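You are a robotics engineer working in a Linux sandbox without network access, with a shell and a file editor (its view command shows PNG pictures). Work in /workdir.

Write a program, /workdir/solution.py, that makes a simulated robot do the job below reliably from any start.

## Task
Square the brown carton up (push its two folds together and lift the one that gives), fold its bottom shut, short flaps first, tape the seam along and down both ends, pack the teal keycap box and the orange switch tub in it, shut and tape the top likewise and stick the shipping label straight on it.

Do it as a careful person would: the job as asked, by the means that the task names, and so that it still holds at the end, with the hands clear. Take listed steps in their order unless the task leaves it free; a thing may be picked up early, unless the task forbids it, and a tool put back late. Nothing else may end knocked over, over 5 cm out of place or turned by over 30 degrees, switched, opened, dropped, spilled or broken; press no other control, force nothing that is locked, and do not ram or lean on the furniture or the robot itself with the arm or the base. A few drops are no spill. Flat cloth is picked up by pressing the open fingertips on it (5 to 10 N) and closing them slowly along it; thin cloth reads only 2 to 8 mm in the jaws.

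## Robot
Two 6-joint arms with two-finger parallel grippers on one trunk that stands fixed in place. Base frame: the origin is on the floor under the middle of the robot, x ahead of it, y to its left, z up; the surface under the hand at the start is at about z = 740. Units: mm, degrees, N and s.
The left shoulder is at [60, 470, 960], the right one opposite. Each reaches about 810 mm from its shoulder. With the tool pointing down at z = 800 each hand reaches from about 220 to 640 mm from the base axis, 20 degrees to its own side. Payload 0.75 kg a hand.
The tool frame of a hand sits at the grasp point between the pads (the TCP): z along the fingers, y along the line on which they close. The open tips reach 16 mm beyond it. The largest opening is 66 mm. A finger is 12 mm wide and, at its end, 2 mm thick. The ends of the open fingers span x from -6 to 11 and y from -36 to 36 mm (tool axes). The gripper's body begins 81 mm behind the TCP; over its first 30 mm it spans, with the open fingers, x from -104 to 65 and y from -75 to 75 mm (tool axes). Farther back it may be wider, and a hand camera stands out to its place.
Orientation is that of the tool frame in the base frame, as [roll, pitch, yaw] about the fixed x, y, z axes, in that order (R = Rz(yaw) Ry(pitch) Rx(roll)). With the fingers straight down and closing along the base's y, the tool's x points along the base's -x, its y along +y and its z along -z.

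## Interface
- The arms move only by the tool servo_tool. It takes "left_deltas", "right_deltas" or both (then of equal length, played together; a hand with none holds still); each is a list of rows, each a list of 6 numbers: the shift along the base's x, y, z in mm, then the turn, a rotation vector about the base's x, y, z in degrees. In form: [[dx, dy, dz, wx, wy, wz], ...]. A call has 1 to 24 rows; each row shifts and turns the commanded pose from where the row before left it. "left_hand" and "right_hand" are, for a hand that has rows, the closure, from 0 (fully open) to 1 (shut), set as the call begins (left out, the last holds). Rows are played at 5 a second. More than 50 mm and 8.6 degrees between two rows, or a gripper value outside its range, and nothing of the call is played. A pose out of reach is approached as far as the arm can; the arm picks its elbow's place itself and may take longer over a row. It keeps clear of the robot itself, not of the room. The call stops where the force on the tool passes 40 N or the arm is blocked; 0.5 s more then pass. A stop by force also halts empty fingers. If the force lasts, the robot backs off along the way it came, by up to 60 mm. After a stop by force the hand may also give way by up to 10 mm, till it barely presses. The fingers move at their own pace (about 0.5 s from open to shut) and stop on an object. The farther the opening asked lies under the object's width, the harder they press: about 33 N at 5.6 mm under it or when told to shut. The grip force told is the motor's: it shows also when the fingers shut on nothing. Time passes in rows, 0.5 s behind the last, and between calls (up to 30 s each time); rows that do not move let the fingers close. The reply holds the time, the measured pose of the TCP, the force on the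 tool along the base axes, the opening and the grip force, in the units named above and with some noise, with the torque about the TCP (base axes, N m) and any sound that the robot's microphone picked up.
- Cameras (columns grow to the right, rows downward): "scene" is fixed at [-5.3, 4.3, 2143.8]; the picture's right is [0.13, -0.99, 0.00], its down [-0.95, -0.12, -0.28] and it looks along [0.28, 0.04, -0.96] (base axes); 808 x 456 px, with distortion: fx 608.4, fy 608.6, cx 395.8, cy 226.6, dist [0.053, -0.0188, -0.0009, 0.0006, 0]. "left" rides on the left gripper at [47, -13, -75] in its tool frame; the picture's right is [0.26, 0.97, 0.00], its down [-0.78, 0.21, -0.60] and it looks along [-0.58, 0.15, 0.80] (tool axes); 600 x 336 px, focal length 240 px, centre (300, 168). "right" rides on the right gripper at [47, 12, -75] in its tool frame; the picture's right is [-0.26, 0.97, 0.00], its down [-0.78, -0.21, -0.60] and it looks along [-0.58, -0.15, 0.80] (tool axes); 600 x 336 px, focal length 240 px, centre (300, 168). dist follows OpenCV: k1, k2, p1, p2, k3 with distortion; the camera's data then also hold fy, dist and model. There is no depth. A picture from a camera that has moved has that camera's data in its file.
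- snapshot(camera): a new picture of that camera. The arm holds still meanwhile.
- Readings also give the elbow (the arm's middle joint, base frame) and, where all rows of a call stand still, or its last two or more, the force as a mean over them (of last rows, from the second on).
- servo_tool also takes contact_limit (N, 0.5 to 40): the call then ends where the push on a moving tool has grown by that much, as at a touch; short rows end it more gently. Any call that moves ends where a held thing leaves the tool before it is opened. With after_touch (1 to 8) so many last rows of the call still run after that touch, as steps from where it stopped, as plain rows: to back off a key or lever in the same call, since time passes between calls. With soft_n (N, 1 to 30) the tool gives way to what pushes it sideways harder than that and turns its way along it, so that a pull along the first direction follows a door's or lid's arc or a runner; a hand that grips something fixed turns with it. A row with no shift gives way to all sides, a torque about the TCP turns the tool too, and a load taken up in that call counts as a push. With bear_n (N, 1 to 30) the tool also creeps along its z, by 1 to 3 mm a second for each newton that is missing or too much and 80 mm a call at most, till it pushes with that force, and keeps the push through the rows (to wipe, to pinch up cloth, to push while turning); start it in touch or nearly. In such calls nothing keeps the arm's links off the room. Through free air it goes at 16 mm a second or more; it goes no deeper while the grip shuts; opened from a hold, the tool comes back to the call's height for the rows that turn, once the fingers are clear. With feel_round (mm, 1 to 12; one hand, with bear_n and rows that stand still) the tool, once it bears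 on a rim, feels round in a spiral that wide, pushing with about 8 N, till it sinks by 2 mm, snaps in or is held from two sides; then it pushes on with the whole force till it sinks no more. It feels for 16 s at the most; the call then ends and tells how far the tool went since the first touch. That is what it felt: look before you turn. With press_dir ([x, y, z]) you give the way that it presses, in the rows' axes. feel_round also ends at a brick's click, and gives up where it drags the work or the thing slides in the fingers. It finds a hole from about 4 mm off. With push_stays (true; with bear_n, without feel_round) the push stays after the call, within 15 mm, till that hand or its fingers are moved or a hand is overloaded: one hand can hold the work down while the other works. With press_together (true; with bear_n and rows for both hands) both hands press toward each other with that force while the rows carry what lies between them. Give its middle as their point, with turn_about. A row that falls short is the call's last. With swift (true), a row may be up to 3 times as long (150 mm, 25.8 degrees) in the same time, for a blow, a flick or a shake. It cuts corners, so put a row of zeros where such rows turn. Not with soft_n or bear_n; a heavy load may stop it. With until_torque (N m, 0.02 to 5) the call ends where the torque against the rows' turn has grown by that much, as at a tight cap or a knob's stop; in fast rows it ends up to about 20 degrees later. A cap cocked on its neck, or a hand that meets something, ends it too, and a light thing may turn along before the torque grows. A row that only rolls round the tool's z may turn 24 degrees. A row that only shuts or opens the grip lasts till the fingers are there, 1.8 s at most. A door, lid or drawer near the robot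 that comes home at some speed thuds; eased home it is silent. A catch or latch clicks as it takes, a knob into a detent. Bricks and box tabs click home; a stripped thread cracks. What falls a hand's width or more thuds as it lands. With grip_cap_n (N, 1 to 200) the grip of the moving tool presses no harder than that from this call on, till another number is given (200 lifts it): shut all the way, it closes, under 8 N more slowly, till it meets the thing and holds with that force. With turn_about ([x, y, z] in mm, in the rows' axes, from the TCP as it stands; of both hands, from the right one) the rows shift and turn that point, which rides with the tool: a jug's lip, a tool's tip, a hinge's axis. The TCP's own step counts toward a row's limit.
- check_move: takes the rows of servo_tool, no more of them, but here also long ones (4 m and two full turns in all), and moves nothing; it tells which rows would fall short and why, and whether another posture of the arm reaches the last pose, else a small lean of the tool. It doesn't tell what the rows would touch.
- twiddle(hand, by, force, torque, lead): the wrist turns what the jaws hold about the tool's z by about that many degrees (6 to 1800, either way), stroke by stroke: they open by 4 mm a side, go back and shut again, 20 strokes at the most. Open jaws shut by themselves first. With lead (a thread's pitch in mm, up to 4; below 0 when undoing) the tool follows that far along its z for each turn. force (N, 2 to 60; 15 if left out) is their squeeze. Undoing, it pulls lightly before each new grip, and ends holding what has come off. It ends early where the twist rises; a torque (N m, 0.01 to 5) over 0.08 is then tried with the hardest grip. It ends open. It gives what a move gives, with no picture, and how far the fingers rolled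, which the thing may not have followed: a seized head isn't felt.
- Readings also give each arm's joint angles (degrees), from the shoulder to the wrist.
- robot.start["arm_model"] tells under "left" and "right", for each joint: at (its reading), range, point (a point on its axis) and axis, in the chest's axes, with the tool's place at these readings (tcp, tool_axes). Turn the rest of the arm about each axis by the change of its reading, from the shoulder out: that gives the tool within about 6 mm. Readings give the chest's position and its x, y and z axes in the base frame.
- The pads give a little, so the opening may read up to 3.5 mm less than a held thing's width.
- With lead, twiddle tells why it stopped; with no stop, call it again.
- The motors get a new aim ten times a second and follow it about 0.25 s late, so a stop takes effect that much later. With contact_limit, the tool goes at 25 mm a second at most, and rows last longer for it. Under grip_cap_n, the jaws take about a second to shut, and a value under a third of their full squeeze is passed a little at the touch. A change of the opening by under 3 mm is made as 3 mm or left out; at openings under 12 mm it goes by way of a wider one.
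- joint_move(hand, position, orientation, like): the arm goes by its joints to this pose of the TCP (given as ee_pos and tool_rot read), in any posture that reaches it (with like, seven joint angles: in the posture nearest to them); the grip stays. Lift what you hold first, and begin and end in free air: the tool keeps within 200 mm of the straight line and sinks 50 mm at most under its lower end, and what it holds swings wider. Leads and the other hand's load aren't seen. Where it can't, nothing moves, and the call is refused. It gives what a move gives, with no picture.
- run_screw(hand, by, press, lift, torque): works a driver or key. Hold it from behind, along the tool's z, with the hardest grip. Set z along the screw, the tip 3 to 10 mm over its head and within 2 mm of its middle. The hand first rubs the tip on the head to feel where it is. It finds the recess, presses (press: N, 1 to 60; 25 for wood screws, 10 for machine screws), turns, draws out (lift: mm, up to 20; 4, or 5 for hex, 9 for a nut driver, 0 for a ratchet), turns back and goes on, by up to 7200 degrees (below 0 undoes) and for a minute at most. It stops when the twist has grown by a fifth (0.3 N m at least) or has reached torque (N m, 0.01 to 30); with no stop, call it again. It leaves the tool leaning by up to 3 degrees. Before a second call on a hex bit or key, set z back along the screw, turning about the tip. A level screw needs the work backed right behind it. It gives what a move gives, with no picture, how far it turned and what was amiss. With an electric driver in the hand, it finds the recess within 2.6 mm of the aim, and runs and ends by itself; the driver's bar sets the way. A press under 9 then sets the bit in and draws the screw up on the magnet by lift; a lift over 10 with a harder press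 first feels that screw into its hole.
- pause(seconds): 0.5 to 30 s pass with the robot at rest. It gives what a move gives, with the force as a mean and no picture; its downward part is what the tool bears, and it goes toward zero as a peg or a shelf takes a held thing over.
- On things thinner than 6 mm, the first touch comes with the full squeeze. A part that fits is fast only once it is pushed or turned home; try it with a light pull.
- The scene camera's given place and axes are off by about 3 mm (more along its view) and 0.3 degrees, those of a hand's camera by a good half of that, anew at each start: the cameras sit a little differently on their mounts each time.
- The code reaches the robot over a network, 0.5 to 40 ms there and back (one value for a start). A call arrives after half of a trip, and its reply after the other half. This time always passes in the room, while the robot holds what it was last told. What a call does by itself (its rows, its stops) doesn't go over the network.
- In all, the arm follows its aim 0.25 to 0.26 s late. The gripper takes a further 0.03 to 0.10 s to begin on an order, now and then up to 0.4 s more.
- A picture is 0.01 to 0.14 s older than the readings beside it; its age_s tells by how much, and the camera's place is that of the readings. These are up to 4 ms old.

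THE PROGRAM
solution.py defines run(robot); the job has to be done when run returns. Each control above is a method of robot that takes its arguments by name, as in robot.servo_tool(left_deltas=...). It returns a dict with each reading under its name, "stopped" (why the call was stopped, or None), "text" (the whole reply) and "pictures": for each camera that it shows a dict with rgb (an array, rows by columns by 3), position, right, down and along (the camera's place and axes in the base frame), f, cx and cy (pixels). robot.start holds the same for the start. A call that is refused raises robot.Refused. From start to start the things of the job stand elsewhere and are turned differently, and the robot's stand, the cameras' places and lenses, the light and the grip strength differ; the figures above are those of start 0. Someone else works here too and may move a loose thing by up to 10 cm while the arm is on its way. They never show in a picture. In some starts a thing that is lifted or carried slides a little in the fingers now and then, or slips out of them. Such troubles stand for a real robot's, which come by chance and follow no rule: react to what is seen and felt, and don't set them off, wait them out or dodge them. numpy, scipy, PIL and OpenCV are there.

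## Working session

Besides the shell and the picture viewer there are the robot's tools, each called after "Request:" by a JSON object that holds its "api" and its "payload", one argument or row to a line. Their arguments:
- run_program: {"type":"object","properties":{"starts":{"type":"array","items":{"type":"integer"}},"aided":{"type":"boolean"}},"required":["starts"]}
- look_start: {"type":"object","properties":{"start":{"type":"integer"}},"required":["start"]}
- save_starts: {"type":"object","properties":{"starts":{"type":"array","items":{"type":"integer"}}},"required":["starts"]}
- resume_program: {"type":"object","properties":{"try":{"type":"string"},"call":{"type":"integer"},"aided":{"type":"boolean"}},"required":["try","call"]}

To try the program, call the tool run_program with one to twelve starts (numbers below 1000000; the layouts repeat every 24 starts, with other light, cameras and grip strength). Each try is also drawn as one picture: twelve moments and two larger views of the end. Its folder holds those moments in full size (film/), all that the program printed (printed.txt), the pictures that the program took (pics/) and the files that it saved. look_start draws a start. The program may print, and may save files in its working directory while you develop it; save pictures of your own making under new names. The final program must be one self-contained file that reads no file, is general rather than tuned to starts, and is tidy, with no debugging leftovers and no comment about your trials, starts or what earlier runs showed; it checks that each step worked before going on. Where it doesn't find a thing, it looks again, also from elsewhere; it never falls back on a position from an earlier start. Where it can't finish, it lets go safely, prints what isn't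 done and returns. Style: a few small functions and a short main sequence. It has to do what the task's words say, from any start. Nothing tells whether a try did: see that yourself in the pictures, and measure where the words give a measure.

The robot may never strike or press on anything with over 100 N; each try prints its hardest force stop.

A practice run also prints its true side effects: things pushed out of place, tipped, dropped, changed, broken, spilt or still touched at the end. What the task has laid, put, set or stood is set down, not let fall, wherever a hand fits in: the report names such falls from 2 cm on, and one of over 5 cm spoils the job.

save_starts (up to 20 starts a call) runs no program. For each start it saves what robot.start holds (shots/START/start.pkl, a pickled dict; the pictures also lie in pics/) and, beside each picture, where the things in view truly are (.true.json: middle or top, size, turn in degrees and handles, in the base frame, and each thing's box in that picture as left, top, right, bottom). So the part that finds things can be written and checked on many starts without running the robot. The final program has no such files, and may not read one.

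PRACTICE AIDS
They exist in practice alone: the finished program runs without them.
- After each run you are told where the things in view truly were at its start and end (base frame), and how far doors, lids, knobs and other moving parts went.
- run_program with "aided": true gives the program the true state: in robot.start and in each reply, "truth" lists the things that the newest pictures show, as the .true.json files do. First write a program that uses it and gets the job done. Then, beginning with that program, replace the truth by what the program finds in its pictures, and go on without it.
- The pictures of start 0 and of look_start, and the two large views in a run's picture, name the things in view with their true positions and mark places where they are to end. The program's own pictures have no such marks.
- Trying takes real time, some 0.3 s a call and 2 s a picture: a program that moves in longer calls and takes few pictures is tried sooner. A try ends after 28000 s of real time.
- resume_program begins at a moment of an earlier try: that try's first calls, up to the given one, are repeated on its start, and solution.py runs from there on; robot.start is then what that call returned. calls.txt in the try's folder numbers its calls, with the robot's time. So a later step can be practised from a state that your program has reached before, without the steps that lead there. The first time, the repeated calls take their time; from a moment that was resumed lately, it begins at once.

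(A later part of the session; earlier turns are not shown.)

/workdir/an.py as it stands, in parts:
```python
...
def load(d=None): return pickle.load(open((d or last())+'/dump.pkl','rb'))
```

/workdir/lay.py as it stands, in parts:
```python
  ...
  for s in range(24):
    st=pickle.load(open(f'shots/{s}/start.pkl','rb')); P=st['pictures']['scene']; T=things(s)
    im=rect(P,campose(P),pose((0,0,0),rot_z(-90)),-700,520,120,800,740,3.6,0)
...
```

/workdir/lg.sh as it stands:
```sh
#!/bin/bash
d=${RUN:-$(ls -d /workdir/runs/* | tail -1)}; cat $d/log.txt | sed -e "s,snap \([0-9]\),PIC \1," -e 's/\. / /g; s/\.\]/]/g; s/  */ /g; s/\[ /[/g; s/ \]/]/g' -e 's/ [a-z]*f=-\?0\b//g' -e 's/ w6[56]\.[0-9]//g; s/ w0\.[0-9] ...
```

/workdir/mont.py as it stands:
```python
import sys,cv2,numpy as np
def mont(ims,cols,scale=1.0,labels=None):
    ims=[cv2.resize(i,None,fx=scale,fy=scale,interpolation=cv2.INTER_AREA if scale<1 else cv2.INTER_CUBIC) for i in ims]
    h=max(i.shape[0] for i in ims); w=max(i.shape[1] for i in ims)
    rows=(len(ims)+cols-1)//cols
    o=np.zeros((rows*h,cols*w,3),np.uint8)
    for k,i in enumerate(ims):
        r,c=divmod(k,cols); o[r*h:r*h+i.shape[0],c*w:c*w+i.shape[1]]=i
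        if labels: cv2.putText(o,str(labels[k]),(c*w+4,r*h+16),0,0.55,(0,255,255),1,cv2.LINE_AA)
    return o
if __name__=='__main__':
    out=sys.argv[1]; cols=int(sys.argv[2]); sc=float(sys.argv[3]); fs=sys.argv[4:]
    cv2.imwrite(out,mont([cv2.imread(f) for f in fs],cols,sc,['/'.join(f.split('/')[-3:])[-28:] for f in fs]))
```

View /workdir/v/a.png

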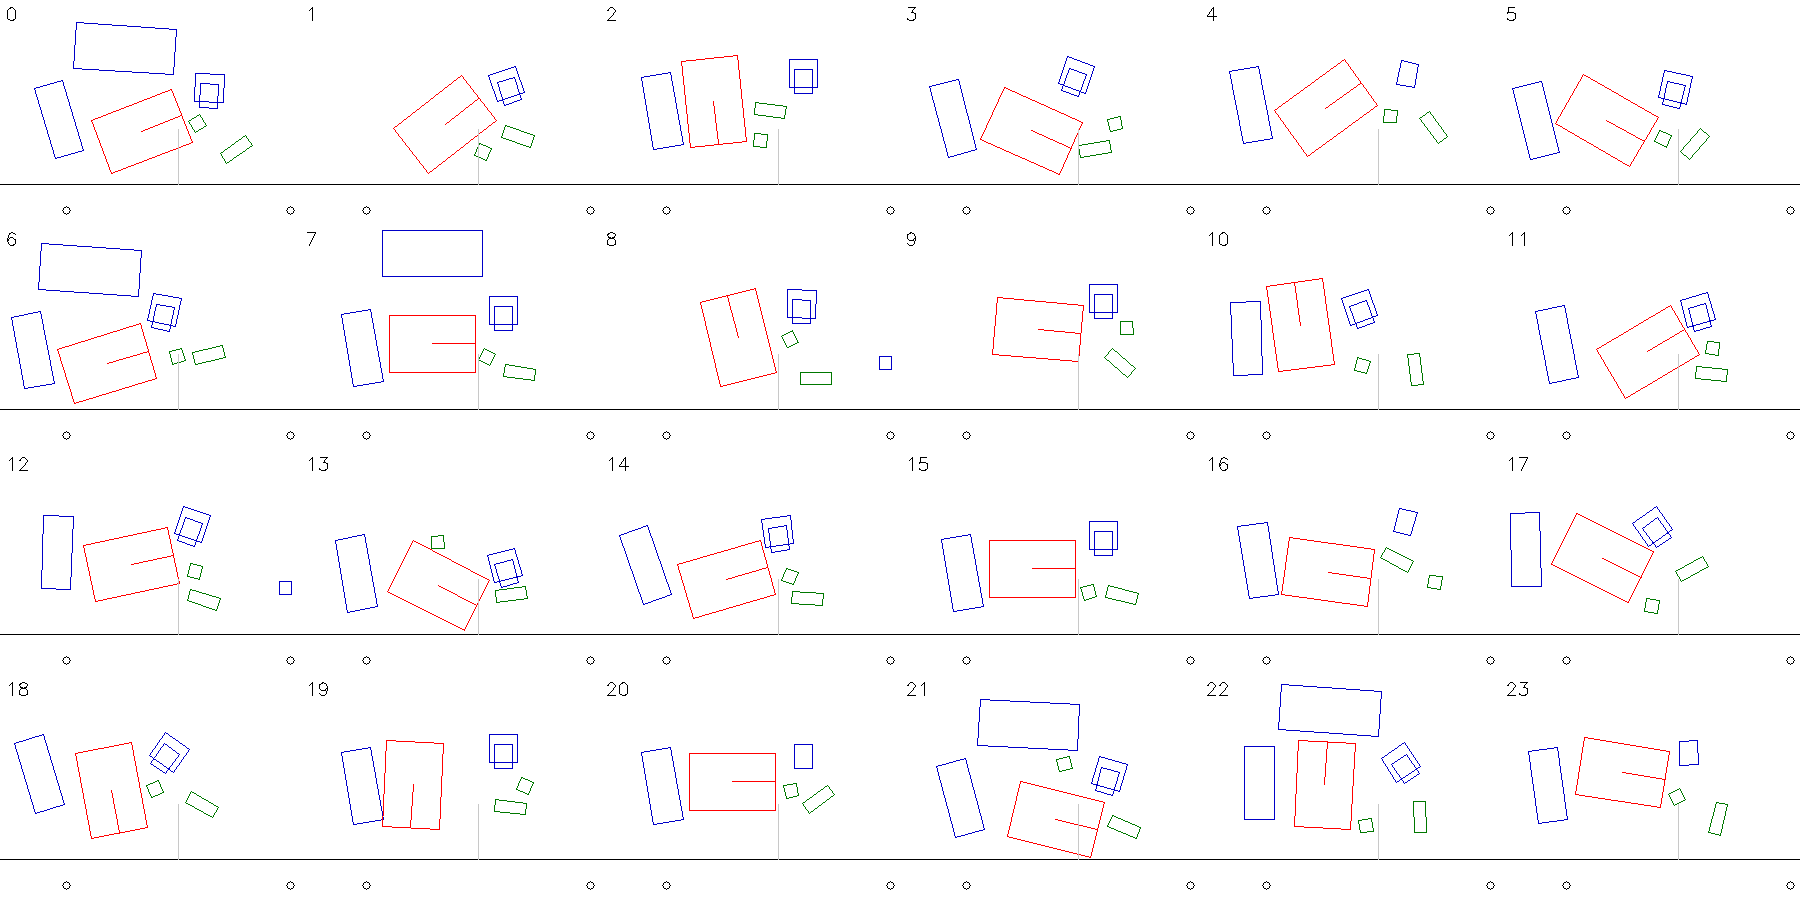

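```bash
cd /workdir; for r in 028 031 032; do echo == $r; sed -n '/^def main/,$p' runs/${r}_start9/solution.py; done; RUN=runs/028_start9 W=150 ./lg.sh | grep -v PIC | tail -22 | sed 's/ F\[[^]]*\]//g' ; RUN=runs/031_start9 W=150 ./lg.sh | grep -v PIC | sed 's/ F\[[^]]*\]//g' | tail -9
```

```text
== 028
def main(robot):
    rig=devrig(robot); L,R=rig.arms
    drag(rig,robot,vec(410,90,TABLE),-90); F=frame_of(robot)
    steer(rig,F,pose((400,60,TABLE),rot_z(-100))); F=frame_of(robot)
    mark(rig,'placed'); square_up(rig,F); look(rig); need(robot,'left wall',80); mark(rig,'square')
    lock(rig,wall_frame(robot)); look(rig); mark(rig,'locked')
    F=wall_frame(robot); B=F@pose((15,0,92))
    roll(rig,B,0,-90,70,apply(F,(15,0,121))); mark(rig,'stands')
== 031
def main(robot):
    rig=devrig(robot); L,R=rig.arms
    F=wall_frame(robot); B=F@pose((15,-10,92))
    roll(rig,B,105,0,-90,75,pose((400,60,TABLE+131),F[:3,:3]@rot_x(-90))); mark(rig,'stands')
    S=stand_frame(robot,166,80); S=S@pose((-15,0,0))
    swivel(rig,S,pose((400,60,906),rot_z(35))); look(rig); mark(rig,'turned')
    fold(rig,pose((400,60,906),rot_z(35)),False,130); mark(rig,'short')
    fold(rig,stand_frame(robot,166),True,90,other=80); mark(rig,'long')
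== 032
def main(robot):
    rig=devrig(robot); L,R=rig.arms; look(rig)
    fold(rig,walls_frame(robot,166,80),False,125); mark(rig,'short')
    park(rig,R); swivel(rig,L,walls_frame(robot,166,80),pose((400,60,906),rot_z(35))); look(rig); mark(rig,'turned')
    fold(rig,walls_frame(robot,166,35),True,90,other=80); mark(rig,'long')
#34 n21 l p[415 179 753] e[-2 3 -2 1 0 0] | r p[384 -13 914] e[4 0 10 1 -1 0] | C[399 65 742] y-97 t0 lw=88 
#35 n4 r p[384 -9 914] e[4 4 16 1 -1 0] | C[399 65 742] y-97 t0 lw=90 
#36 n3 l p[421 214 819] e[-1 2 -1 1 0 0] | C[399 65 742] y-97 t0 lw=89 
#38 n0 C[399 65 742] y-97 t0 lw=89 
MARK square call 75
#39 n5 l p[321 233 831] e[-2 2 -2 1 0 0] | C[399 65 742] y-97 t0 lw=89 
#40 n2 l p[316 216 792] e[-5 3 -2 1 0 0] | C[399 65 742] y-97 t0 lw=89 
#41 n6 l p[317 180 790] e[-34 43 -4 -2 18 -2] | C[399 65 742] y-97 t0 lbf=16 lw=89 
#42 n6 l p[339 148 792] e[-13 11 -3 0 4 0] | C[408 61 742] y-101 t0 lbf=52 lw=90 
#43 n2 l p[353 144 791] e[1 7 -3 1 1 1] | C[415 59 742] y-105 t0 lbf=57 lw=90 
#45 n10 l p[321 233 829] e[-2 1 -4 1 0 0] | C[415 59 742] y-105 t0 lbf=26 lw=90 
#46 n5 r p[384 -21 934] e[1 -2 0 0 0 0] | C[420 78 744] y-105 t1 lbf=26 lw=76 fbf=-4 
#47 n3 r p[380 -62 984] e[1 -1 1 0 0 0] | C[420 78 744] y-105 t1 lbf=26 lw=76 fbf=-4 
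#49 n0 C[420 78 744] y-105 t1 lbf=26 lw=76 fbf=-4 
MARK locked call 86
q [12.4 55.4 90.9 87.8 91.4 123.7] [12.4 55.2 90.4 87.9 91.5 -145.7]
q [39.6 47.6 115 143.4 75.9 100.3] [39.3 47.2 114.8 143 75.5 -169.3]
#51 n19 l p[456 225 940] e[-1 1 -2 0 0 0] | r p[374 -97 946] e[3 -1 4 1 -1 0] | C[420 78 744] y-105 t1 lw=76 lbf=26 fbf=-4 
#52 n5 l p[456 226 829] e[0 2 -3 1 0 0] | r p[376 -96 837] e[5 0 5 1 -1 0] | C[420 78 744] y-105 t1 lw=76 lbf=26 fbf=-4 
#54 n6 l p[447 188 825] e[2 7 -7 1 1 1] | r p[390 -57 837] e[8 -4 5 1 -1 -1] | C[422 72 742] y-104 t0 lw=86 lbf=26 
#55 n2 l p[446 186 825] e[1 5 -7 1 0 1] | r p[390 -56 837] e[8 -3 5 1 -1 -1] | C[421 68 742] y-104 t0 lw=88 lbf=26 
FAILED the left arm does not reach [446 181 904]
#18 n13 l p[479 124 863] e[-13 -11 -2 1 0 -2] | r p[325 -18 871] e[14 -2 9 1 -1 -1] | C[281 135 857] y-96 t88 lw=69 lbf=26 fbf=-7
#20 n6 l p[525 159 864] e[0 1 -1 0 0 0] | r p[284 -39 864] e[6 0 2 1 0 -1] | C[281 135 857] y-96 t88 lw=69 fbf=-7 lbf=26 ftf=-1 
#21 n5 l p[528 162 964] e[-1 2 -1 0 0 0] | r p[279 -42 963] e[4 0 2 1 0 0] | C[281 135 857] y-96 t88 fbf=-7 lbf=26 lw=69 ftf=-1 
#23 n0 C[281 135 857] y-96 t88 fbf=-7 lbf=26 lw=69 ftf=-1 
MARK turned call 109
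plan left -9 gap -7 [30 62 11 30 120 -18] [-0.43, -0.25, -0.87]
plan right -8 gap -7 [62 16 91 -2 43 -57] [0.25, 0.43, -0.87]
[26.6 56.2 11.4 30.9 125.7 -18]
FAILED the left arm does not reach [525 144 1042]
```

```bash
cd /workdir; python3 - <<'E'
from an import *
from lay import things
o=[]
for s in range(24):
    st=pickle.load(open(f'shots/{s}/start.pkl','rb')); P=st['pictures']['scene']
    im=cv2.resize(P['rgb'][...,::-1],None,fx=.37,fy=.37,interpolation=cv2.INTER_AREA); cv2.putText(im,str(s),(3,14),0,.5,(0,255,255)); o.append(im)
cv2.imwrite('v/a.png',np.vstack([np.hstack(o[i:i+6]) for i in range(0,24,6)]))
E
```

```text
(no output)
```

View /workdir/v/a.png

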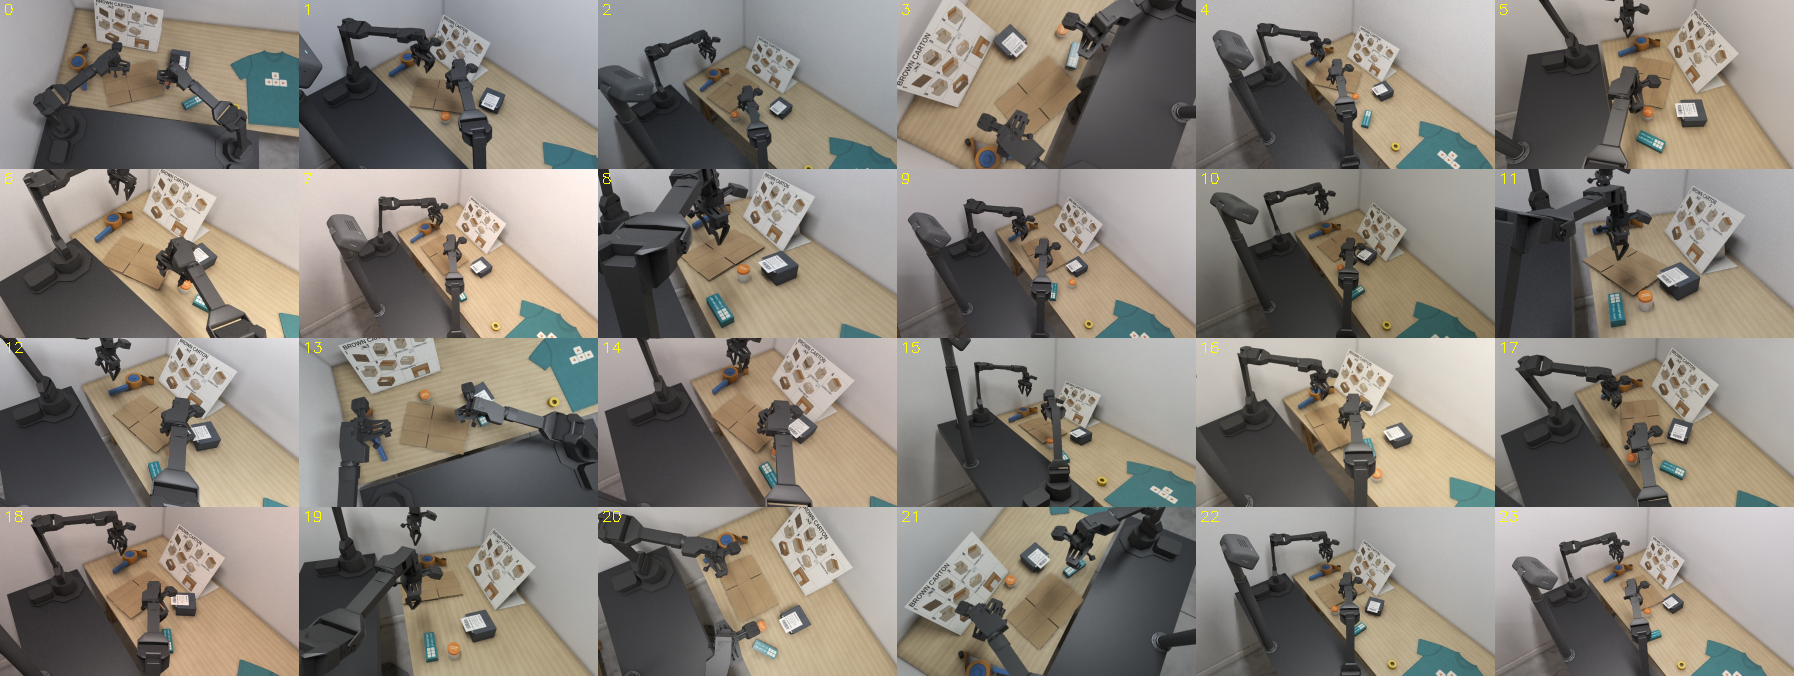

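```bash
cd /workdir; ls; wc -l src/* ex/lib*.py; cat src/a_geom.py src/b_arm.py
```

```text
an.py
ba0.pkl
ba0.py
ba1.py
ba13.pkl
ba3.pkl
boxfit.py
cal
ex
fr.py
fr2.py
fr3.py
kin.py
lay.py
lg.sh
lib0.py
m0.npy
m13.npy
m3.npy
mk.sh
mont.py
pics
post.sh
runs
sh.py
shots
solution.py
src
start0
t_blk.py
t_cal.py
t_g.py
t_h.py
t_k.py
t_pack.py
t_turn.py
t_v.py
v
  135 src/a_geom.py
  176 src/b_arm.py
  178 src/c_cam.py
   82 src/d_plan.py
   82 src/dev.py
   26 ex/lib.py
   55 ex/lib2.py
   20 ex/lib3.py
  234 ex/lib4.py
  988 total
import itertools

import cv2
import numpy as np
from scipy.optimize import least_squares, minimize
from scipy.spatial.transform import Rotation

TABLE = 740.0
UP = np.array([0.0, 0.0, 1.0])
SIDE = {"left": 1, "right": -1}
LIMITS = np.array([[-175, 175], [-104, 70], [2, 178], [-175, 175], [-105, 126], [-175, 175]])


class Failed(Exception):
    """A step did not work."""


# ---------------------------------------------------------------- geometry

def vec(*values):
    return np.array(values, float)


def unit(v):
    v = np.asarray(v, float)
    return v / np.linalg.norm(v)


def sin(degrees):
    return np.sin(np.radians(degrees))


def cos(degrees):
    return np.cos(np.radians(degrees))


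def heading(v):
    return np.degrees(np.arctan2(v[1], v[0]))


def wrap(degrees, period=360):
    return (degrees + period / 2) % period - period / 2


def rot_x(a):
    return np.array([[1, 0, 0], [0, cos(a), -sin(a)], [0, sin(a), cos(a)]])


def rot_y(a):
    return np.array([[cos(a), 0, sin(a)], [0, 1, 0], [-sin(a), 0, cos(a)]])


def rot_z(a):
    return np.array([[cos(a), -sin(a), 0], [sin(a), cos(a), 0], [0, 0, 1]])


def rot(vector):
    return Rotation.from_rotvec(np.array(vector, float), degrees=True).as_matrix()


def rotvec(matrix):
    return Rotation.from_matrix(matrix).as_rotvec(degrees=True)


def pose(position=(0, 0, 0), axes=np.eye(3)):
    T = np.eye(4)
    T[:3, :3], T[:3, 3] = axes, position
    return T


def inverse(T):
    return pose(-T[:3, :3].T @ T[:3, 3], T[:3, :3].T)


def apply(T, points):
    return np.asarray(points, float) @ T[:3, :3].T + T[:3, 3]


def shifted(T, by):
    return pose(T[:3, 3] + by, T[:3, :3])


def aim(along, closing):
    """Tool axes with the fingers along one direction and closing near another."""
    z = unit(along)
    x = unit(np.cross(closing, z))
    return np.stack([x, np.cross(z, x), z], 1)


def difference(a, b):
    """The row that leads from pose a to pose b."""
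    return np.r_[b[:3, 3] - a[:3, 3], rotvec(b[:3, :3] @ a[:3, :3].T)]


def stepped(T, row):
    return pose(T[:3, 3] + row[:3], rot(row[3:]) @ T[:3, :3])


# ---------------------------------------------------------------- the arms' kinematics

UPPER_ARM, FOREARM, HAND = vec(59.55, 0, 300), 300.0, 199.8


def shoulder(side):
    return vec(60, 470 * side, 960)


def chain(side, q):
    """Elbow, wrist and tool pose at the joint angles q."""
    R = rot_z(-side * q[0]) @ rot_y(q[1])
    elbow = shoulder(side) + R @ UPPER_ARM
    R = R @ rot_y(q[2])
    wrist = elbow + FOREARM * R[:, 2]
    R = R @ rot_z(-side * q[3]) @ rot_y(q[4]) @ rot_z(-side * q[5])
    return elbow, wrist, pose(wrist + HAND * R[:, 2], R)


def forward(side, q):
    return chain(side, q)[2]


def joints(side, T, flipped=False):
    """Joint angles for a tool pose, with the wrist bent the usual way or flipped."""
    w = T[:3, 3] - HAND * T[:3, 2] - shoulder(side)
    upper = np.linalg.norm(UPPER_ARM)
    d = min(np.linalg.norm(w), upper + FOREARM - 1e-3)
    lean = heading((w[2], np.hypot(w[0], w[1])))
    at_shoulder = np.degrees(np.arccos((upper ** 2 + d * d - FOREARM ** 2) / (2 * upper * d)))
    at_wrist = np.degrees(np.arccos((FOREARM ** 2 + d * d - upper ** 2) / (2 * FOREARM * d)))
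    q1 = lean - at_shoulder - heading(UPPER_ARM[::-2])
    M = (rot_z(heading(w)) @ rot_y(lean + at_wrist)).T @ T[:3, :3]
    bend = np.degrees(np.arccos(np.clip(M[2, 2], -1, 1)))
    q = vec(-side * heading(w), q1, lean + at_wrist - q1,
            -side * heading(M[:2, 2]), bend, -side * heading((-M[2, 0], M[2, 1])))
    return np.r_[q[:3], wrap(q[3] + 180), -bend, wrap(q[5] + 180)] if flipped else q


# ---------------------------------------------------------------- moving

SAG = vec(.8, .16, .165, .6, .3, 3.2)  # degrees that a joint yields per N m
PLAY = vec(.25, .08, .32, .22, .15, .28)  # degrees that friction holds a joint back
PLAY_BY_LOAD = vec(0, .08, .055, 0, .05, 0)


def room(side, T, flipped=False):
    """How many degrees the joints are from their ends, a stretched elbow and a straight wrist."""
    q = joints(side, T, flipped)
    return min((q - LIMITS[:, 0]).min(), (LIMITS[:, 1] - q).min(), q[2] - 16, abs(q[4]) - 12)


class Arm:
    """One arm: its readings, its calibration and what it was last told."""

    def __init__(self, name, reply):
        self.name, self.side = name, SIDE[name]
        self.offsets, self.mount = np.zeros(6), np.eye(4)
        self.trim, self.lean = np.zeros(6), np.zeros(6)
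        self.load, self.load_at = 0.0, np.zeros(3)  # the weight that it carries, and where in the tool's frame
        self.push, self.push_at = np.zeros(3), np.zeros(3)  # the force that it is to exert, and where
        self.read(reply)
        self.aim = self.q
        self.command = self.command_for(self.q)

    def read(self, reply):
        axes = Rotation.from_euler("xyz", reply[self.name + "_tool_rot"], degrees=True).as_matrix()
        self.reading = pose(reply[self.name + "_ee_pos"], axes)
        self.q = joints(self.side, self.reading, reply[self.name + "_joint angles"][5] < 0)
        self.force = np.array(reply[self.name + "_ft_force"])
        self.opening = reply[self.name + "_grip_width"]

    @property
    def pose(self):
        return forward(self.side, self.q + self.offsets)

    @property
    def target(self):
        return forward(self.side, self.aim + self.offsets)

    def torques(self, q):
        """The torques that the arm's weight, its load and its push put on the joints."""
        def work(angles):
            elbow, wrist, T = chain(self.side, angles)
            lifting = 7.6 * elbow[2] + 8.1 * wrist[2] + 4.4 * T[2, 3] + self.load * apply(T, self.load_at)[2]
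            return (lifting + self.push @ apply(T, self.push_at)) / 1000
        return np.array([work(q - turn) - work(q + turn) for turn in np.eye(6) / 2]) / np.radians(1)

    def command_for(self, q, push=None):
        """The pose to command so that the soft joints come to read q."""
        self.lean = np.clip(self.lean + (q - self.aim) / 0.3, -1, 1)
        self.aim, self.push = q, self.push if push is None else push
        torques = self.torques(q)
        play = PLAY + PLAY_BY_LOAD * np.abs(torques)
        return forward(self.side, q - SAG * torques + play * self.lean + self.trim)

    def leg(self, T, by_joints, flipped):
        """The joint readings on the way to the true pose T, as a function of the share that is done."""
        begin, near = self.target, self.aim + self.offsets
        flipped = flipped if by_joints else near[4] < 0
        if room(self.side, T, flipped) < 0:
            log(joints(self.side, T, flipped))  # DEV
            raise Failed(f"the {self.name} arm does not reach {T[:3, 3].round()}")
        if by_joints:
            end = joints(self.side, T, flipped)
            return lambda share: near + (end - near) * share - self.offsets
        row = difference(begin, T)
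        return lambda share: joints(self.side, stepped(begin, row * share), flipped) - self.offsets


class Rig:
    """Both arms. All poses given to it are true poses."""

    def __init__(self, robot):
        self.robot = robot
        self.left, self.right = Arm("left", robot.start), Arm("right", robot.start)
        self.arms = (self.left, self.right)
        self.scene_mount = np.eye(4)
        self.heard = ""

    def wait(self, seconds):
        reply = self.robot.pause(seconds=seconds)
        for arm in self.arms:
            arm.read(reply)
        note(self, reply, {}, {})  # DEV

    def call(self, rows, grips=None, **options):
        for arm, arm_rows in rows.items():
            options[arm.name + "_deltas"] = np.round(arm_rows, 3).tolist()
        for arm, opening in (grips or {}).items():
            options[arm.name + "_hand"] = float(np.clip(1 - opening / 66, 0, 1))
        reply = self.robot.servo_tool(**options)
        stopped = reply["stopped"] or ("out of reach" if "out of reach" in reply["text"] else None)
        for arm in self.arms:
            arm.read(reply)
        for arm, arm_rows in rows.items():
            for row in arm_rows:
                arm.command = stepped(arm.command, row)
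        self.heard += reply["text"].partition("heard:")[2].partition("\n")[0]
        note(self, reply, rows, options)  # DEV
        if stopped and 'force on' in stopped: raise Failed(stopped)  # DEV
        for arm in rows if stopped else ():
            arm.command, arm.aim, arm.push = arm.reading, arm.q, np.zeros(3)
        return stopped

    def play(self, commands, grips=None, batch=24, **options):
        """Send lists of commanded poses, one pose a row. Returns why it stopped, if it did."""
        for first in range(0, len(next(iter(commands.values()))), batch):
            rows = {}
            for arm, poses in commands.items():
                part = [arm.command] + poses[first:first + batch]
                rows[arm] = [capped(difference(a, b)) for a, b in zip(part, part[1:])]
            stopped = self.call(rows, grips, **options)
            if stopped:
                return stopped
        return None

    def follow(self, paths, step=25.0, turn=5.0, grips=None, by_joints=False, flipped=(), **options):
        """Lead the arms through their lists of poses, in straight lines or by their joints.

        A pose may come paired with the force that the tool is to exert there."""
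        commands = {arm: [] for arm in paths}
        for goals in zip(*paths.values()):
            goals = {arm: goal if isinstance(goal, tuple) else (goal, np.zeros(3)) for arm, goal in zip(paths, goals)}
            legs = {arm: arm.leg(T, by_joints, arm in flipped) for arm, (T, _) in goals.items()}
            count = max(max(rows_needed(arm.side, legs[arm], step, turn), int(np.linalg.norm(push - arm.push) / 3))
                        for arm, (_, push) in goals.items())
            for arm, (_, push) in goals.items():
                pushes = np.linspace(arm.push, push, count + 1)
                commands[arm] += [arm.command_for(legs[arm](i / count), pushes[i]) for i in range(1, count + 1)]
        return self.play(commands, grips, **options)

    def move(self, targets, **options):
        return self.follow({arm: [T] for arm, T in targets.items()}, **options)

    def flip(self, arm, q):
        """Go to the joint angles q, through the straight wrist."""
        T = arm.command_for(q - arm.offsets)
        reply = self.robot.joint_move(hand=arm.name, position=T[:3, 3].tolist(), like=np.insert(q, 2, 0).tolist(),
                                      orientation=Rotation.from_matrix(T[:3, :3]).as_euler("xyz", True).tolist())
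        arm.read(reply)
        arm.command = T
        note(self, reply, {arm: []}, {})  # DEV

    def settle(self, *arms, within=1.2, tries=3):
        """In free air, trim the commands until the tools are at their targets."""
        for _ in range(tries):
            commands = {}
            for arm in arms:
                if np.linalg.norm(difference(arm.pose, arm.target) * [1, 1, 1, 1.5, 1.5, 1.5]) > within:
                    error = arm.aim - arm.q
                    arm.lean = np.where(np.abs(error) > 0.08, np.sign(error), arm.lean)
                    arm.trim = np.clip(arm.trim + np.where(np.abs(error) > 0.08, error, 0), -1.2, 1.2)
                    commands[arm] = [arm.command_for(arm.aim)]
            if not commands:
                return
            self.play(commands)

    def grip(self, openings, **options):
        """Set the fingers' openings (mm)."""
        self.call({arm: [np.zeros(6)] for arm in openings}, openings, **options)


def capped(row):
    return row / max(1, np.linalg.norm(row[:3]) / 49.5, np.linalg.norm(row[3:]) / 8.5)


def rows_needed(side, leg, step, turn):
    poses = [forward(side, leg(i / 6)) for i in range(7)]
    parts = np.array([difference(a, b) for a, b in zip(poses, poses[1:])])
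    longest = max(np.linalg.norm(parts[:, :3], axis=1).max() / step,
                  np.linalg.norm(parts[:, 3:], axis=1).max() / turn)
    return max(1, int(np.ceil(6 * longest - 1e-6)))
```

```bash
cd /workdir; cat src/c_cam.py src/d_plan.py src/dev.py mk.sh lg.sh post.sh
```

```text
# ---------------------------------------------------------------- pictures

class View:
    """A picture and the pose of the camera that took it."""

    def __init__(self, data, arm=None, q=None):
        u, _, vt = np.linalg.svd(np.stack([data["right"], data["down"], data["along"]], 1))
        self.given = self.pose = pose(data["position"], u @ vt)
        self.rgb = np.ascontiguousarray(data["rgb"])
        self.focal = vec(data["f"], data.get("fy", data["f"]))
        self.centre = vec(data["cx"], data["cy"])
        self.dist = np.array(data.get("dist", np.zeros(5)), float)
        self.arm, self.q = arm, q

    def place(self, offsets, mount):
        """The camera's pose under a calibration of its arm (if it has one) and its mount."""
        if self.arm is None:
            return self.given @ mount
        on_tool = inverse(forward(self.arm.side, self.q)) @ self.given
        return forward(self.arm.side, self.q + offsets) @ on_tool @ mount

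    def project(self, points):
        c = apply(inverse(self.pose), points)
        depth = np.maximum(c[..., 2], 1e-3)
        x, y = c[..., 0] / depth, c[..., 1] / depth
        k1, k2, p1, p2, k3 = self.dist
        r = np.minimum(x * x + y * y, 2)
        gain = 1 + r * (k1 + r * (k2 + r * k3))
        bent = [x * gain + 2 * p1 * x * y + p2 * (r + 2 * x * x), y * gain + p1 * (r + 2 * y * y) + 2 * p2 * x * y]
        return np.stack(bent, -1) * self.focal + self.centre

    def rays(self, pixels):
        """Unit rays through pixels, in the camera's axes."""
        flat = ((np.reshape(pixels, (-1, 2)) - self.centre) / self.focal).reshape(-1, 1, 2)
        flat = cv2.undistortPoints(flat, np.eye(3), self.dist).reshape(-1, 2)
        rays = np.c_[flat, np.ones(len(flat))]
        return rays / np.linalg.norm(rays, axis=1, keepdims=True)

    def sample(self, image, points):
        """The image's values where a grid of points shows; zero outside the picture."""
        pixels = np.clip(self.project(points), -1e4, 1e4).astype(np.float32)
        return cv2.remap(image, pixels[..., 0], pixels[..., 1], cv2.INTER_LINEAR)


def grid(low, high, height, cell):
    """Points of a level rectangle, x along the columns and y along the rows."""
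    x, y = np.meshgrid(np.arange(low[0], high[0], cell), np.arange(low[1], high[1], cell))
    return np.stack([x, y, np.full_like(x, height, dtype=float)], -1)


# ---------------------------------------------------------------- calibration

PRINTED_LEVELS = TABLE + vec(32, 62, 75)  # the printed tops of the keycap box, the tub and the label
ARM_SPREAD = vec(1, .5, .7, 3, 2, 3, 1.3, 1.3, 1.0, .17, .17, .17)
SCENE_SPREAD = vec(2.5, 2.5, 4, .25, .25, .25)


def features(view):
    """Rays, rough places and descriptors of the marks that a view shows on the table."""
    low, height = vec(200, -450), TABLE + 40
    points = grid(low, (850, 650), height, 1.0)
    gray = cv2.cvtColor(view.rgb, cv2.COLOR_RGB2GRAY)
    seen = cv2.erode(view.sample(np.ones_like(gray), points), np.ones((9, 9), np.uint8))
    sift = cv2.SIFT_create(contrastThreshold=0.015, enable_precise_upscale=True)
    top = view.sample(gray, points)
    marks = list({mark.pt: mark for mark in sift.detect(top, seen)}.values())
    for mark in marks:
        mark.angle = 0
    marks, descriptors = sift.compute(top, marks)
    if len(marks) < 2:
        return None
    places = np.c_[np.array([mark.pt for mark in marks]) + low, np.full(len(marks), height)]
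    return view.rays(view.project(places)), places, descriptors


def matches(views):
    """For each mark that two views share: the views' numbers and their rays to it."""
    found, pairs = [features(view) for view in views], []
    for i, j in itertools.combinations(range(len(views)), 2):
        if found[i] is None or found[j] is None:
            continue
        (rays_i, at_i, text_i), (rays_j, at_j, text_j) = found[i], found[j]
        for best, second in cv2.BFMatcher().knnMatch(text_i, text_j, k=2):
            a, b = best.queryIdx, best.trainIdx
            if best.distance < min(0.7 * second.distance, 220) and np.linalg.norm(at_i[a] - at_j[b]) < 120:
                pairs.append((i, j, rays_i[a], rays_j[b]))
    if len(pairs) < 150:
        raise Failed("the cameras show too little to calibrate the arms")
    return [np.array(column) for column in zip(*pairs)]


def meeting(poses, i, j, rays_i, rays_j):
    """How far pairs of rays miss (pixels), at what height they meet, and pixels per mm of that height."""
    a = np.einsum("nij,nj->ni", poses[i, :3, :3], rays_i)
    b = np.einsum("nij,nj->ni", poses[j, :3, :3], rays_j)
    base = poses[j, :3, 3] - poses[i, :3, 3]
    across_a, across_b = np.cross(base, a), np.cross(base, b)
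    miss = 240 * (across_a * b).sum(1) / np.sqrt((across_a ** 2 + across_b ** 2).sum(1) + 1e-9)
    c = (a * b).sum(1)
    far = ((base * a).sum(1) - c * (base * b).sum(1)) / (1 - c * c + 1e-6)
    return miss, poses[i, 2, 3] + far * a[:, 2], 120 * np.sqrt(np.maximum(1 - c * c, 0)) / np.maximum(far, 100)


def soft(errors, scale):
    """Residuals that count outliers little."""
    return np.sign(errors) * np.sqrt(np.log1p((errors / scale) ** 2))


def adjust(views):
    """Joint offsets and camera mounts under which the views agree; also the share of marks that do."""
    pairs = matches(views)
    spread = np.r_[ARM_SPREAD, ARM_SPREAD, SCENE_SPREAD]

    def split(x):
        parts = {"left": x[:12], "right": x[12:24], "scene": np.r_[np.zeros(6), x[24:]]}
        return {name: (part[:6], pose(part[6:9], rot(part[9:]))) for name, part in parts.items()}

    def meet(x):
        found = split(x)
        return meeting(np.array([v.place(*found[v.arm.name if v.arm else "scene"]) for v in views]), *pairs)

    def errors(x, scale, levels, printed):
        miss, height, gain = meet(x)
        return np.r_[soft(miss, scale), soft(((height - levels) * gain)[printed], scale), x / spread * 3]

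    x = np.zeros(len(spread))
    for scale, band in ((20, 0), (5, 0), (1.5, 0), (1, 6), (0.5, 3)):
        miss, height, _ = meet(x)
        levels = PRINTED_LEVELS[np.abs(height[:, None] - PRINTED_LEVELS).argmin(1)]
        printed = (np.abs(height - levels) < band) & (np.abs(miss) < 1.5)
        x = least_squares(errors, x, args=(scale, levels, printed), x_scale=spread, max_nfev=15).x
    return split(x), np.mean(np.abs(meet(x)[0]) < 1.5)


CALIBRATION_POSTURES = {
    "left": [(13, -18, 130, 55, 62, -121), (-3, 10, 121, 64, 57, -99), (33, 46, 42, 0, 106, -60),
             (50, 45, 50, 6, 57, -43), (36, 6, 121, 54, 29, -42), (10, 11, 100, 48, 77, -34),
             (70, 13, 91, -29, 58, 25), (65, 46, 42, -10, 84, 46), (44, 50, 45, 44, 69, 69)],
    "right": [(7, -22, 146, 60, 45, -129), (20, 38, 68, 36, 87, -111), (66, 5, 97, -23, 67, -53),
              (41, 37, 58, -11, 86, -52), (6, 1, 116, 43, 70, -16), (59, 10, 109, -22, 31, 52),
              (40, 36, 47, 23, 92, 36), (10, 8, 99, 53, 66, 37), (39, 17, 106, 69, 28, 54)]}
PARKED = {"left": vec(5, -25, 118, 0, 80, 0), "right": vec(-25, -25, 125, 0, 75, 0)}


def look(rig, arm=None):
    """A new view from an arm's camera, or from the scene camera."""
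    name = arm.name if arm else "scene"
    view = View(rig.robot.snapshot(camera=name)["pictures"][name], arm, arm.q if arm else None)
    view.pose = view.place(arm.offsets, arm.mount) if arm else view.place(None, rig.scene_mount)
    keep(rig, view)  # DEV
    return view


def park(rig, *arms):
    rig.move({arm: forward(arm.side, PARKED[arm.name]) for arm in arms or rig.arms}, by_joints=True, step=40, turn=7)


def calibrate(rig):
    """Find out how far the joints read wrong, from pictures of the table. Returns the pictures."""
    park(rig)
    views = [look(rig)]
    for arm in rig.arms:
        for q in CALIBRATION_POSTURES[arm.name]:
            rig.move({arm: forward(arm.side, q)}, by_joints=True, step=40, turn=7)
            rig.wait(0.5)
            views.append(look(rig, arm))
        park(rig, arm)
    found, agreeing = adjust(views)
    if agreeing < 0.4:
        raise Failed("the arms could not be calibrated")
    rig.scene_mount = found["scene"][1]
    for arm in rig.arms:
        arm.offsets, arm.mount = found[arm.name]
    for view in views:
        view.pose = view.place(*found[view.arm.name if view.arm else "scene"])
    return views


# ---------------------------------------------------------------- choosing how to hold the hand

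TIP = vec(2.5, 0, 16)


def hand_spheres(arm, opening):
    """Spheres (x, y, z, radius) that cover the hand, but for its fingertips."""
    finger = [(7, 4, -6, 6), (11, 9, -24, 10), (16, 13, -44, 13), (10, 13, -62, 14)]
    spheres = [(i * x, j * (y + opening / 2), z, r) for x, y, z, r in finger for i in (1, -1) for j in (1, -1)]
    spheres += [(x, y, -84, 15) for x in (-9, 9) for y in (-62, -31, 0, 31, 62)]
    spheres += [(30, -13 * arm.side, -85, 10), (51, -13 * arm.side, -82, 14), (-50, 0, -124, 14), (-80, 0, -122, 24),
                (-102, 0, -112, 24), (-12, 0, -120, 36), (0, 0, -160, 42), (0, 0, -200, 42)]
    return np.array(spheres, float)


def block(T, low, high):
    """An obstacle: the box between two corners in the frame T."""
    return T @ pose((vec(*low) + high) / 2), np.abs(vec(*high) - low) / 2


FURNITURE = [block(np.eye(4), (190, -900, 0), (1200, 900, TABLE)), block(np.eye(4), (-300, -900, 0), (175, 900, 835))]


def distances(points, blocks):
    least = np.full(points.shape[:-1], np.inf)
    for T, half in blocks:
        out = np.abs(apply(inverse(T), points)) - half
        least = np.minimum(least, np.linalg.norm(np.maximum(out, 0), axis=-1) + np.minimum(out.max(-1), 0))
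    return least


def clearances(arm, opening, poses, blocks):
    """For each tool pose, the gap between the hand and the blocks; near the fingertips a small gap counts more."""
    spheres = hand_spheres(arm, opening)
    centres = np.einsum("nij,sj->nsi", poses[:, :3, :3], spheres[:, :3]) + poses[:, None, :3, 3]
    return ((distances(centres, blocks) - spheres[:, 3]) / np.clip((16 - spheres[:, 2]) / 90, 0, 1)).min(1)


def forearm_gap(arm, q, blocks):
    elbow, wrist, _ = chain(arm.side, q)
    return distances(np.linspace(wrist, elbow, 6), blocks).min() - 35


def tip_at(point, axes, tip=TIP):
    return pose(point - axes @ tip, axes)


def leaning(tilts=range(10, 71, 10)):
    """Tool axes that lean every way and are rolled every way."""
    return [rot_z(way) @ rot_y(180 - tilt) @ rot_z(spin)
            for tilt in tilts for way in range(0, 360, 15) for spin in range(0, 360, 30)]


def best_poses(arm, choices, obstacles, opening=0):
    """Of several lists of tool poses, the one that keeps clearest of the joints' ends and of each pose's obstacles."""
    choices = np.array(choices)
    gaps = np.min([clearances(arm, opening, choices[:, i], blocks + FURNITURE) for i, blocks in enumerate(obstacles)], 0)
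    best, best_score = None, -np.inf
    for n in np.argsort(-gaps):
        if min(gaps[n], 20) <= best_score:
            break
        q = np.array([joints(arm.side, T) for T in choices[n]])
        score = min(gaps[n], 20, *(room(arm.side, T) for T in choices[n]), *(forearm_gap(arm, a, b) for a, b in zip(q, obstacles))) - np.abs(q[:, 3:] - vec(0, 60, 0)).max(0).sum() / 60
        if score > best_score and np.abs(np.diff(q, axis=0)).max(initial=0) < 120:
            best, best_score = n, score
    log('plan', arm.name, round(best_score), 'gap', round(gaps[best]), joints(arm.side, choices[best, 0]).round(), choices[best, 0, :3, 2].round(2).tolist())  # DEV
    return list(choices[best])


def best_axes(arm, points, obstacles, opening=0, tilts=range(10, 71, 10)):
    """The best tool axes for leading the fingertips through some points."""
    return best_poses(arm, [[tip_at(p, axes) for p in points] for axes in leaning(tilts)], obstacles, opening)[0][:3, :3]


def hand_blocks(T, opening=0):
    """A hand as an obstacle."""
    wide = opening / 2 + 22
    return [block(T, (-20, -wide, -73), (20, wide, 0)), block(T, (-22, -77, -97), (22, 77, -71)),
            block(T, (0, -28, -97), (65, 28, -68)), block(T, (-124, -26, -145), (0, 26, -92)),
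            block(T, (-42, -42, -230), (42, 42, -97))]

import pickle, os
np.set_printoptions(suppress=True, linewidth=200, precision=1)
TRACE = []
def log(*a):
    with open('log.txt', 'a') as f: print(*a, file=f)
def carton_state(rep):
    T = {t['name']: t for t in rep.get('truth', [])}
    s = ''
    if 'brown carton' in T:
        t = T['brown carton']; s += 'C%s y%d t%d ' % (np.array(t['centre'], int), t['yaw'], t['tilt'])
    elif 'brown carton inside' in T: t = T['brown carton inside']; s += 'I%s y%d ' % (np.array(t['top'], int), t['yaw'])
    for n, t in T.items():
        if 'now' in t: s += ''.join(w[0] for w in n.split()[2:]) + '=%d ' % t['now']
    return s
NCALL = [0]
def note(rig, r, rows, options):
    s = '#%d t%.0f n%d ' % (NCALL[0], r['t'], len(next(iter(rows.values()), [])))
    for a in rows:
        s += '%s p%s e%s F%s w%.1f | ' % (a.name[0], a.pose[:3, 3].round(), difference(a.target, a.pose).round()+0, a.force.round()+0, a.opening)
    extra = [l for l in r['text'].split('\n') if not l.startswith(('left', 'right', 'chest', 't:', 'truth', 'stops so far', 'stopped in row'))]
    if len(next(iter(rows.values()), [])) < 24 or r['stopped'] or extra: log(s, ('STOP ' + r['stopped'][:90]) if r['stopped'] else '', extra or '', carton_state(r))
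    TRACE.append(dict(t=r['t'], rows={a.name: np.array(v) for a, v in rows.items()}, opt={k: v for k, v in options.items() if 'deltas' not in k},
        cmd={a.name: a.command for a in rig.arms}, read={a.name: a.reading for a in rig.arms}, pose={a.name: a.pose for a in rig.arms}, rep={k: v for k, v in r.items() if k != 'pictures'}))
PICS = []
def keep(rig, view):
    PICS.append(dict(cam=view.arm.name if view.arm else 'scene', rgb=view.rgb, pose=view.pose, focal=view.focal, centre=view.centre, dist=view.dist,
        tools={a.name: a.pose for a in rig.arms}, opening={a.name: a.opening for a in rig.arms}, truth=rig.robot.truth, call=NCALL[0], view=view))
    log('#%d snap' % NCALL[0], len(PICS) - 1, PICS[-1]['cam'], carton_state({'truth': rig.robot.truth or []}))
class Counting:
    def __init__(s, robot): s._r = robot; s.start = robot.start; s.Refused = robot.Refused; s.truth = robot.start.get('truth'); s.known = {t['name']: t for t in s.truth or []}
    def __getattr__(s, name):
        f = getattr(s._r, name)
        def g(**kw):
            NCALL[0] += 1; r = f(**kw); s.truth = r.get('truth', s.truth); s.t = r.get('t', 0)
            s.known.update({t['name']: t for t in r.get('truth', [])})
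            return r
        return g
def dump():
    for p in PICS: p['pose'] = p.pop('view').pose
    pickle.dump(dict(trace=TRACE, pics=PICS), open('dump.pkl', 'wb'))
def truth(rep): return {t['name']: t for t in rep['truth']}
START = int(os.getcwd().split('start')[-1]) if 'start' in os.getcwd() else -1
STATES = {}
def mark(rig, name, **extra):
    rig.wait(0.5); log('MARK', name, 'call', NCALL[0] + BASE[0])
    pickle.dump(dict(call=NCALL[0] + BASE[0], arms=[dict(a.__dict__) for a in rig.arms], scene=rig.scene_mount, known=rig.robot.known, extra=extra),
        open('/workdir/states/%d_%.2f.pkl' % (START, rig.robot.t), 'wb') if 0 else open('state_%d_%.2f.pkl' % (START, rig.robot.t), 'wb'))
BASE = [0]; X = {}
def devrig(robot):
    rig = Rig(robot)
    if robot.start['t'] > 0:
        import glob
        d = pickle.load(open(min(sorted(glob.glob('/workdir/runs/*/state_%d_*.pkl' % START))[::-1], key=lambda f: round(abs(float(f[:-4].split('_')[-1]) - robot.start['t']), 1)), 'rb'))
        for a, v in zip(rig.arms, d['arms']): a.__dict__.update(v)
        rig.scene_mount = d['scene']; robot.known = d['known']; BASE[0] = d['call']; X.update(d['extra'])
        return rig
    pass; f = '/workdir/cal/%d.pkl' % START
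    if not os.path.exists(f):
        calibrate(rig); pickle.dump(([(a.offsets, a.mount) for a in rig.arms], rig.scene_mount), open('cal.pkl', 'wb'))
    else:
        c, rig.scene_mount = pickle.load(open(f, 'rb'))
        for a, v in zip(rig.arms, c): a.offsets, a.mount = v
    log('cal', [(a.offsets.round(2).tolist(), a.mount[:3, 3]) for a in rig.arms])
    return rig
def camlook(arm, eye, at, right):
    sg = arm.side
    C = np.stack([unit([sg*.26,.97,0]), unit([-.78,sg*.21,-.6]), unit([-.58,sg*.15,.8])], 1)
    z = unit(np.array(at, float) - eye); x = unit(np.array(right) - z * (z @ right))
    u, _, vt = np.linalg.svd(np.stack([x, np.cross(z, x), z], 1) @ C.T); R = u @ vt
    return pose(np.array(eye, float) - R @ [47, -13 * sg, -75], R)
def tipat(p,R,tip=(2.5,0,16)): return pose(np.array(p,float)-R@tip,R)
def chk(arm,*Ts):
    for T in Ts:
        q=joints(arm.side,T)
        if (q<LIMITS[:,0]+6).any() or (q>LIMITS[:,1]-5).any() or q[2]<20: log('REACH',arm.name,q,T[:3,3])
def cframe(robot):
    t=robot.known['brown carton inside']; u=rot_z(t['yaw'])[:,0]; v=np.cross(UP,u); return vec(*t['top'][:2],TABLE)+40*v,u,v
def run(robot):
    try: main(Counting(robot))
    except Failed as e: log('FAILED', e)
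    finally: dump()
#!/bin/bash
# mk.sh experiment.py : build a development solution.py
cd /workdir; cat src/[a-d]_*.py src/dev.py ex/lib.py ex/lib2.py ex/lib3.py ex/lib4.py "$@" > solution.py; python3 -c "import solution"
#!/bin/bash
d=${RUN:-$(ls -d /workdir/runs/* | tail -1)}; cat $d/log.txt | sed -e "s,snap \([0-9]\),PIC \1," -e 's/\. / /g; s/\.\]/]/g; s/  */ /g; s/\[ /[/g; s/ \]/]/g' -e 's/ [a-z]*f=-\?0\b//g' -e 's/ w6[56]\.[0-9]//g; s/ w0\.[0-9]//g; s/ [br]w=[0-9]*//g; s/ t[0-9]* n/ n/' | cut -c1-${W:-200}
#!/bin/bash
# collect calibrations of the latest runs
cd /workdir; for f in runs/*/cal.pkl; do s=${f%/cal.pkl}; s=${s##*start}; [ -f cal/$s.pkl ] || cp $f cal/$s.pkl; done
```

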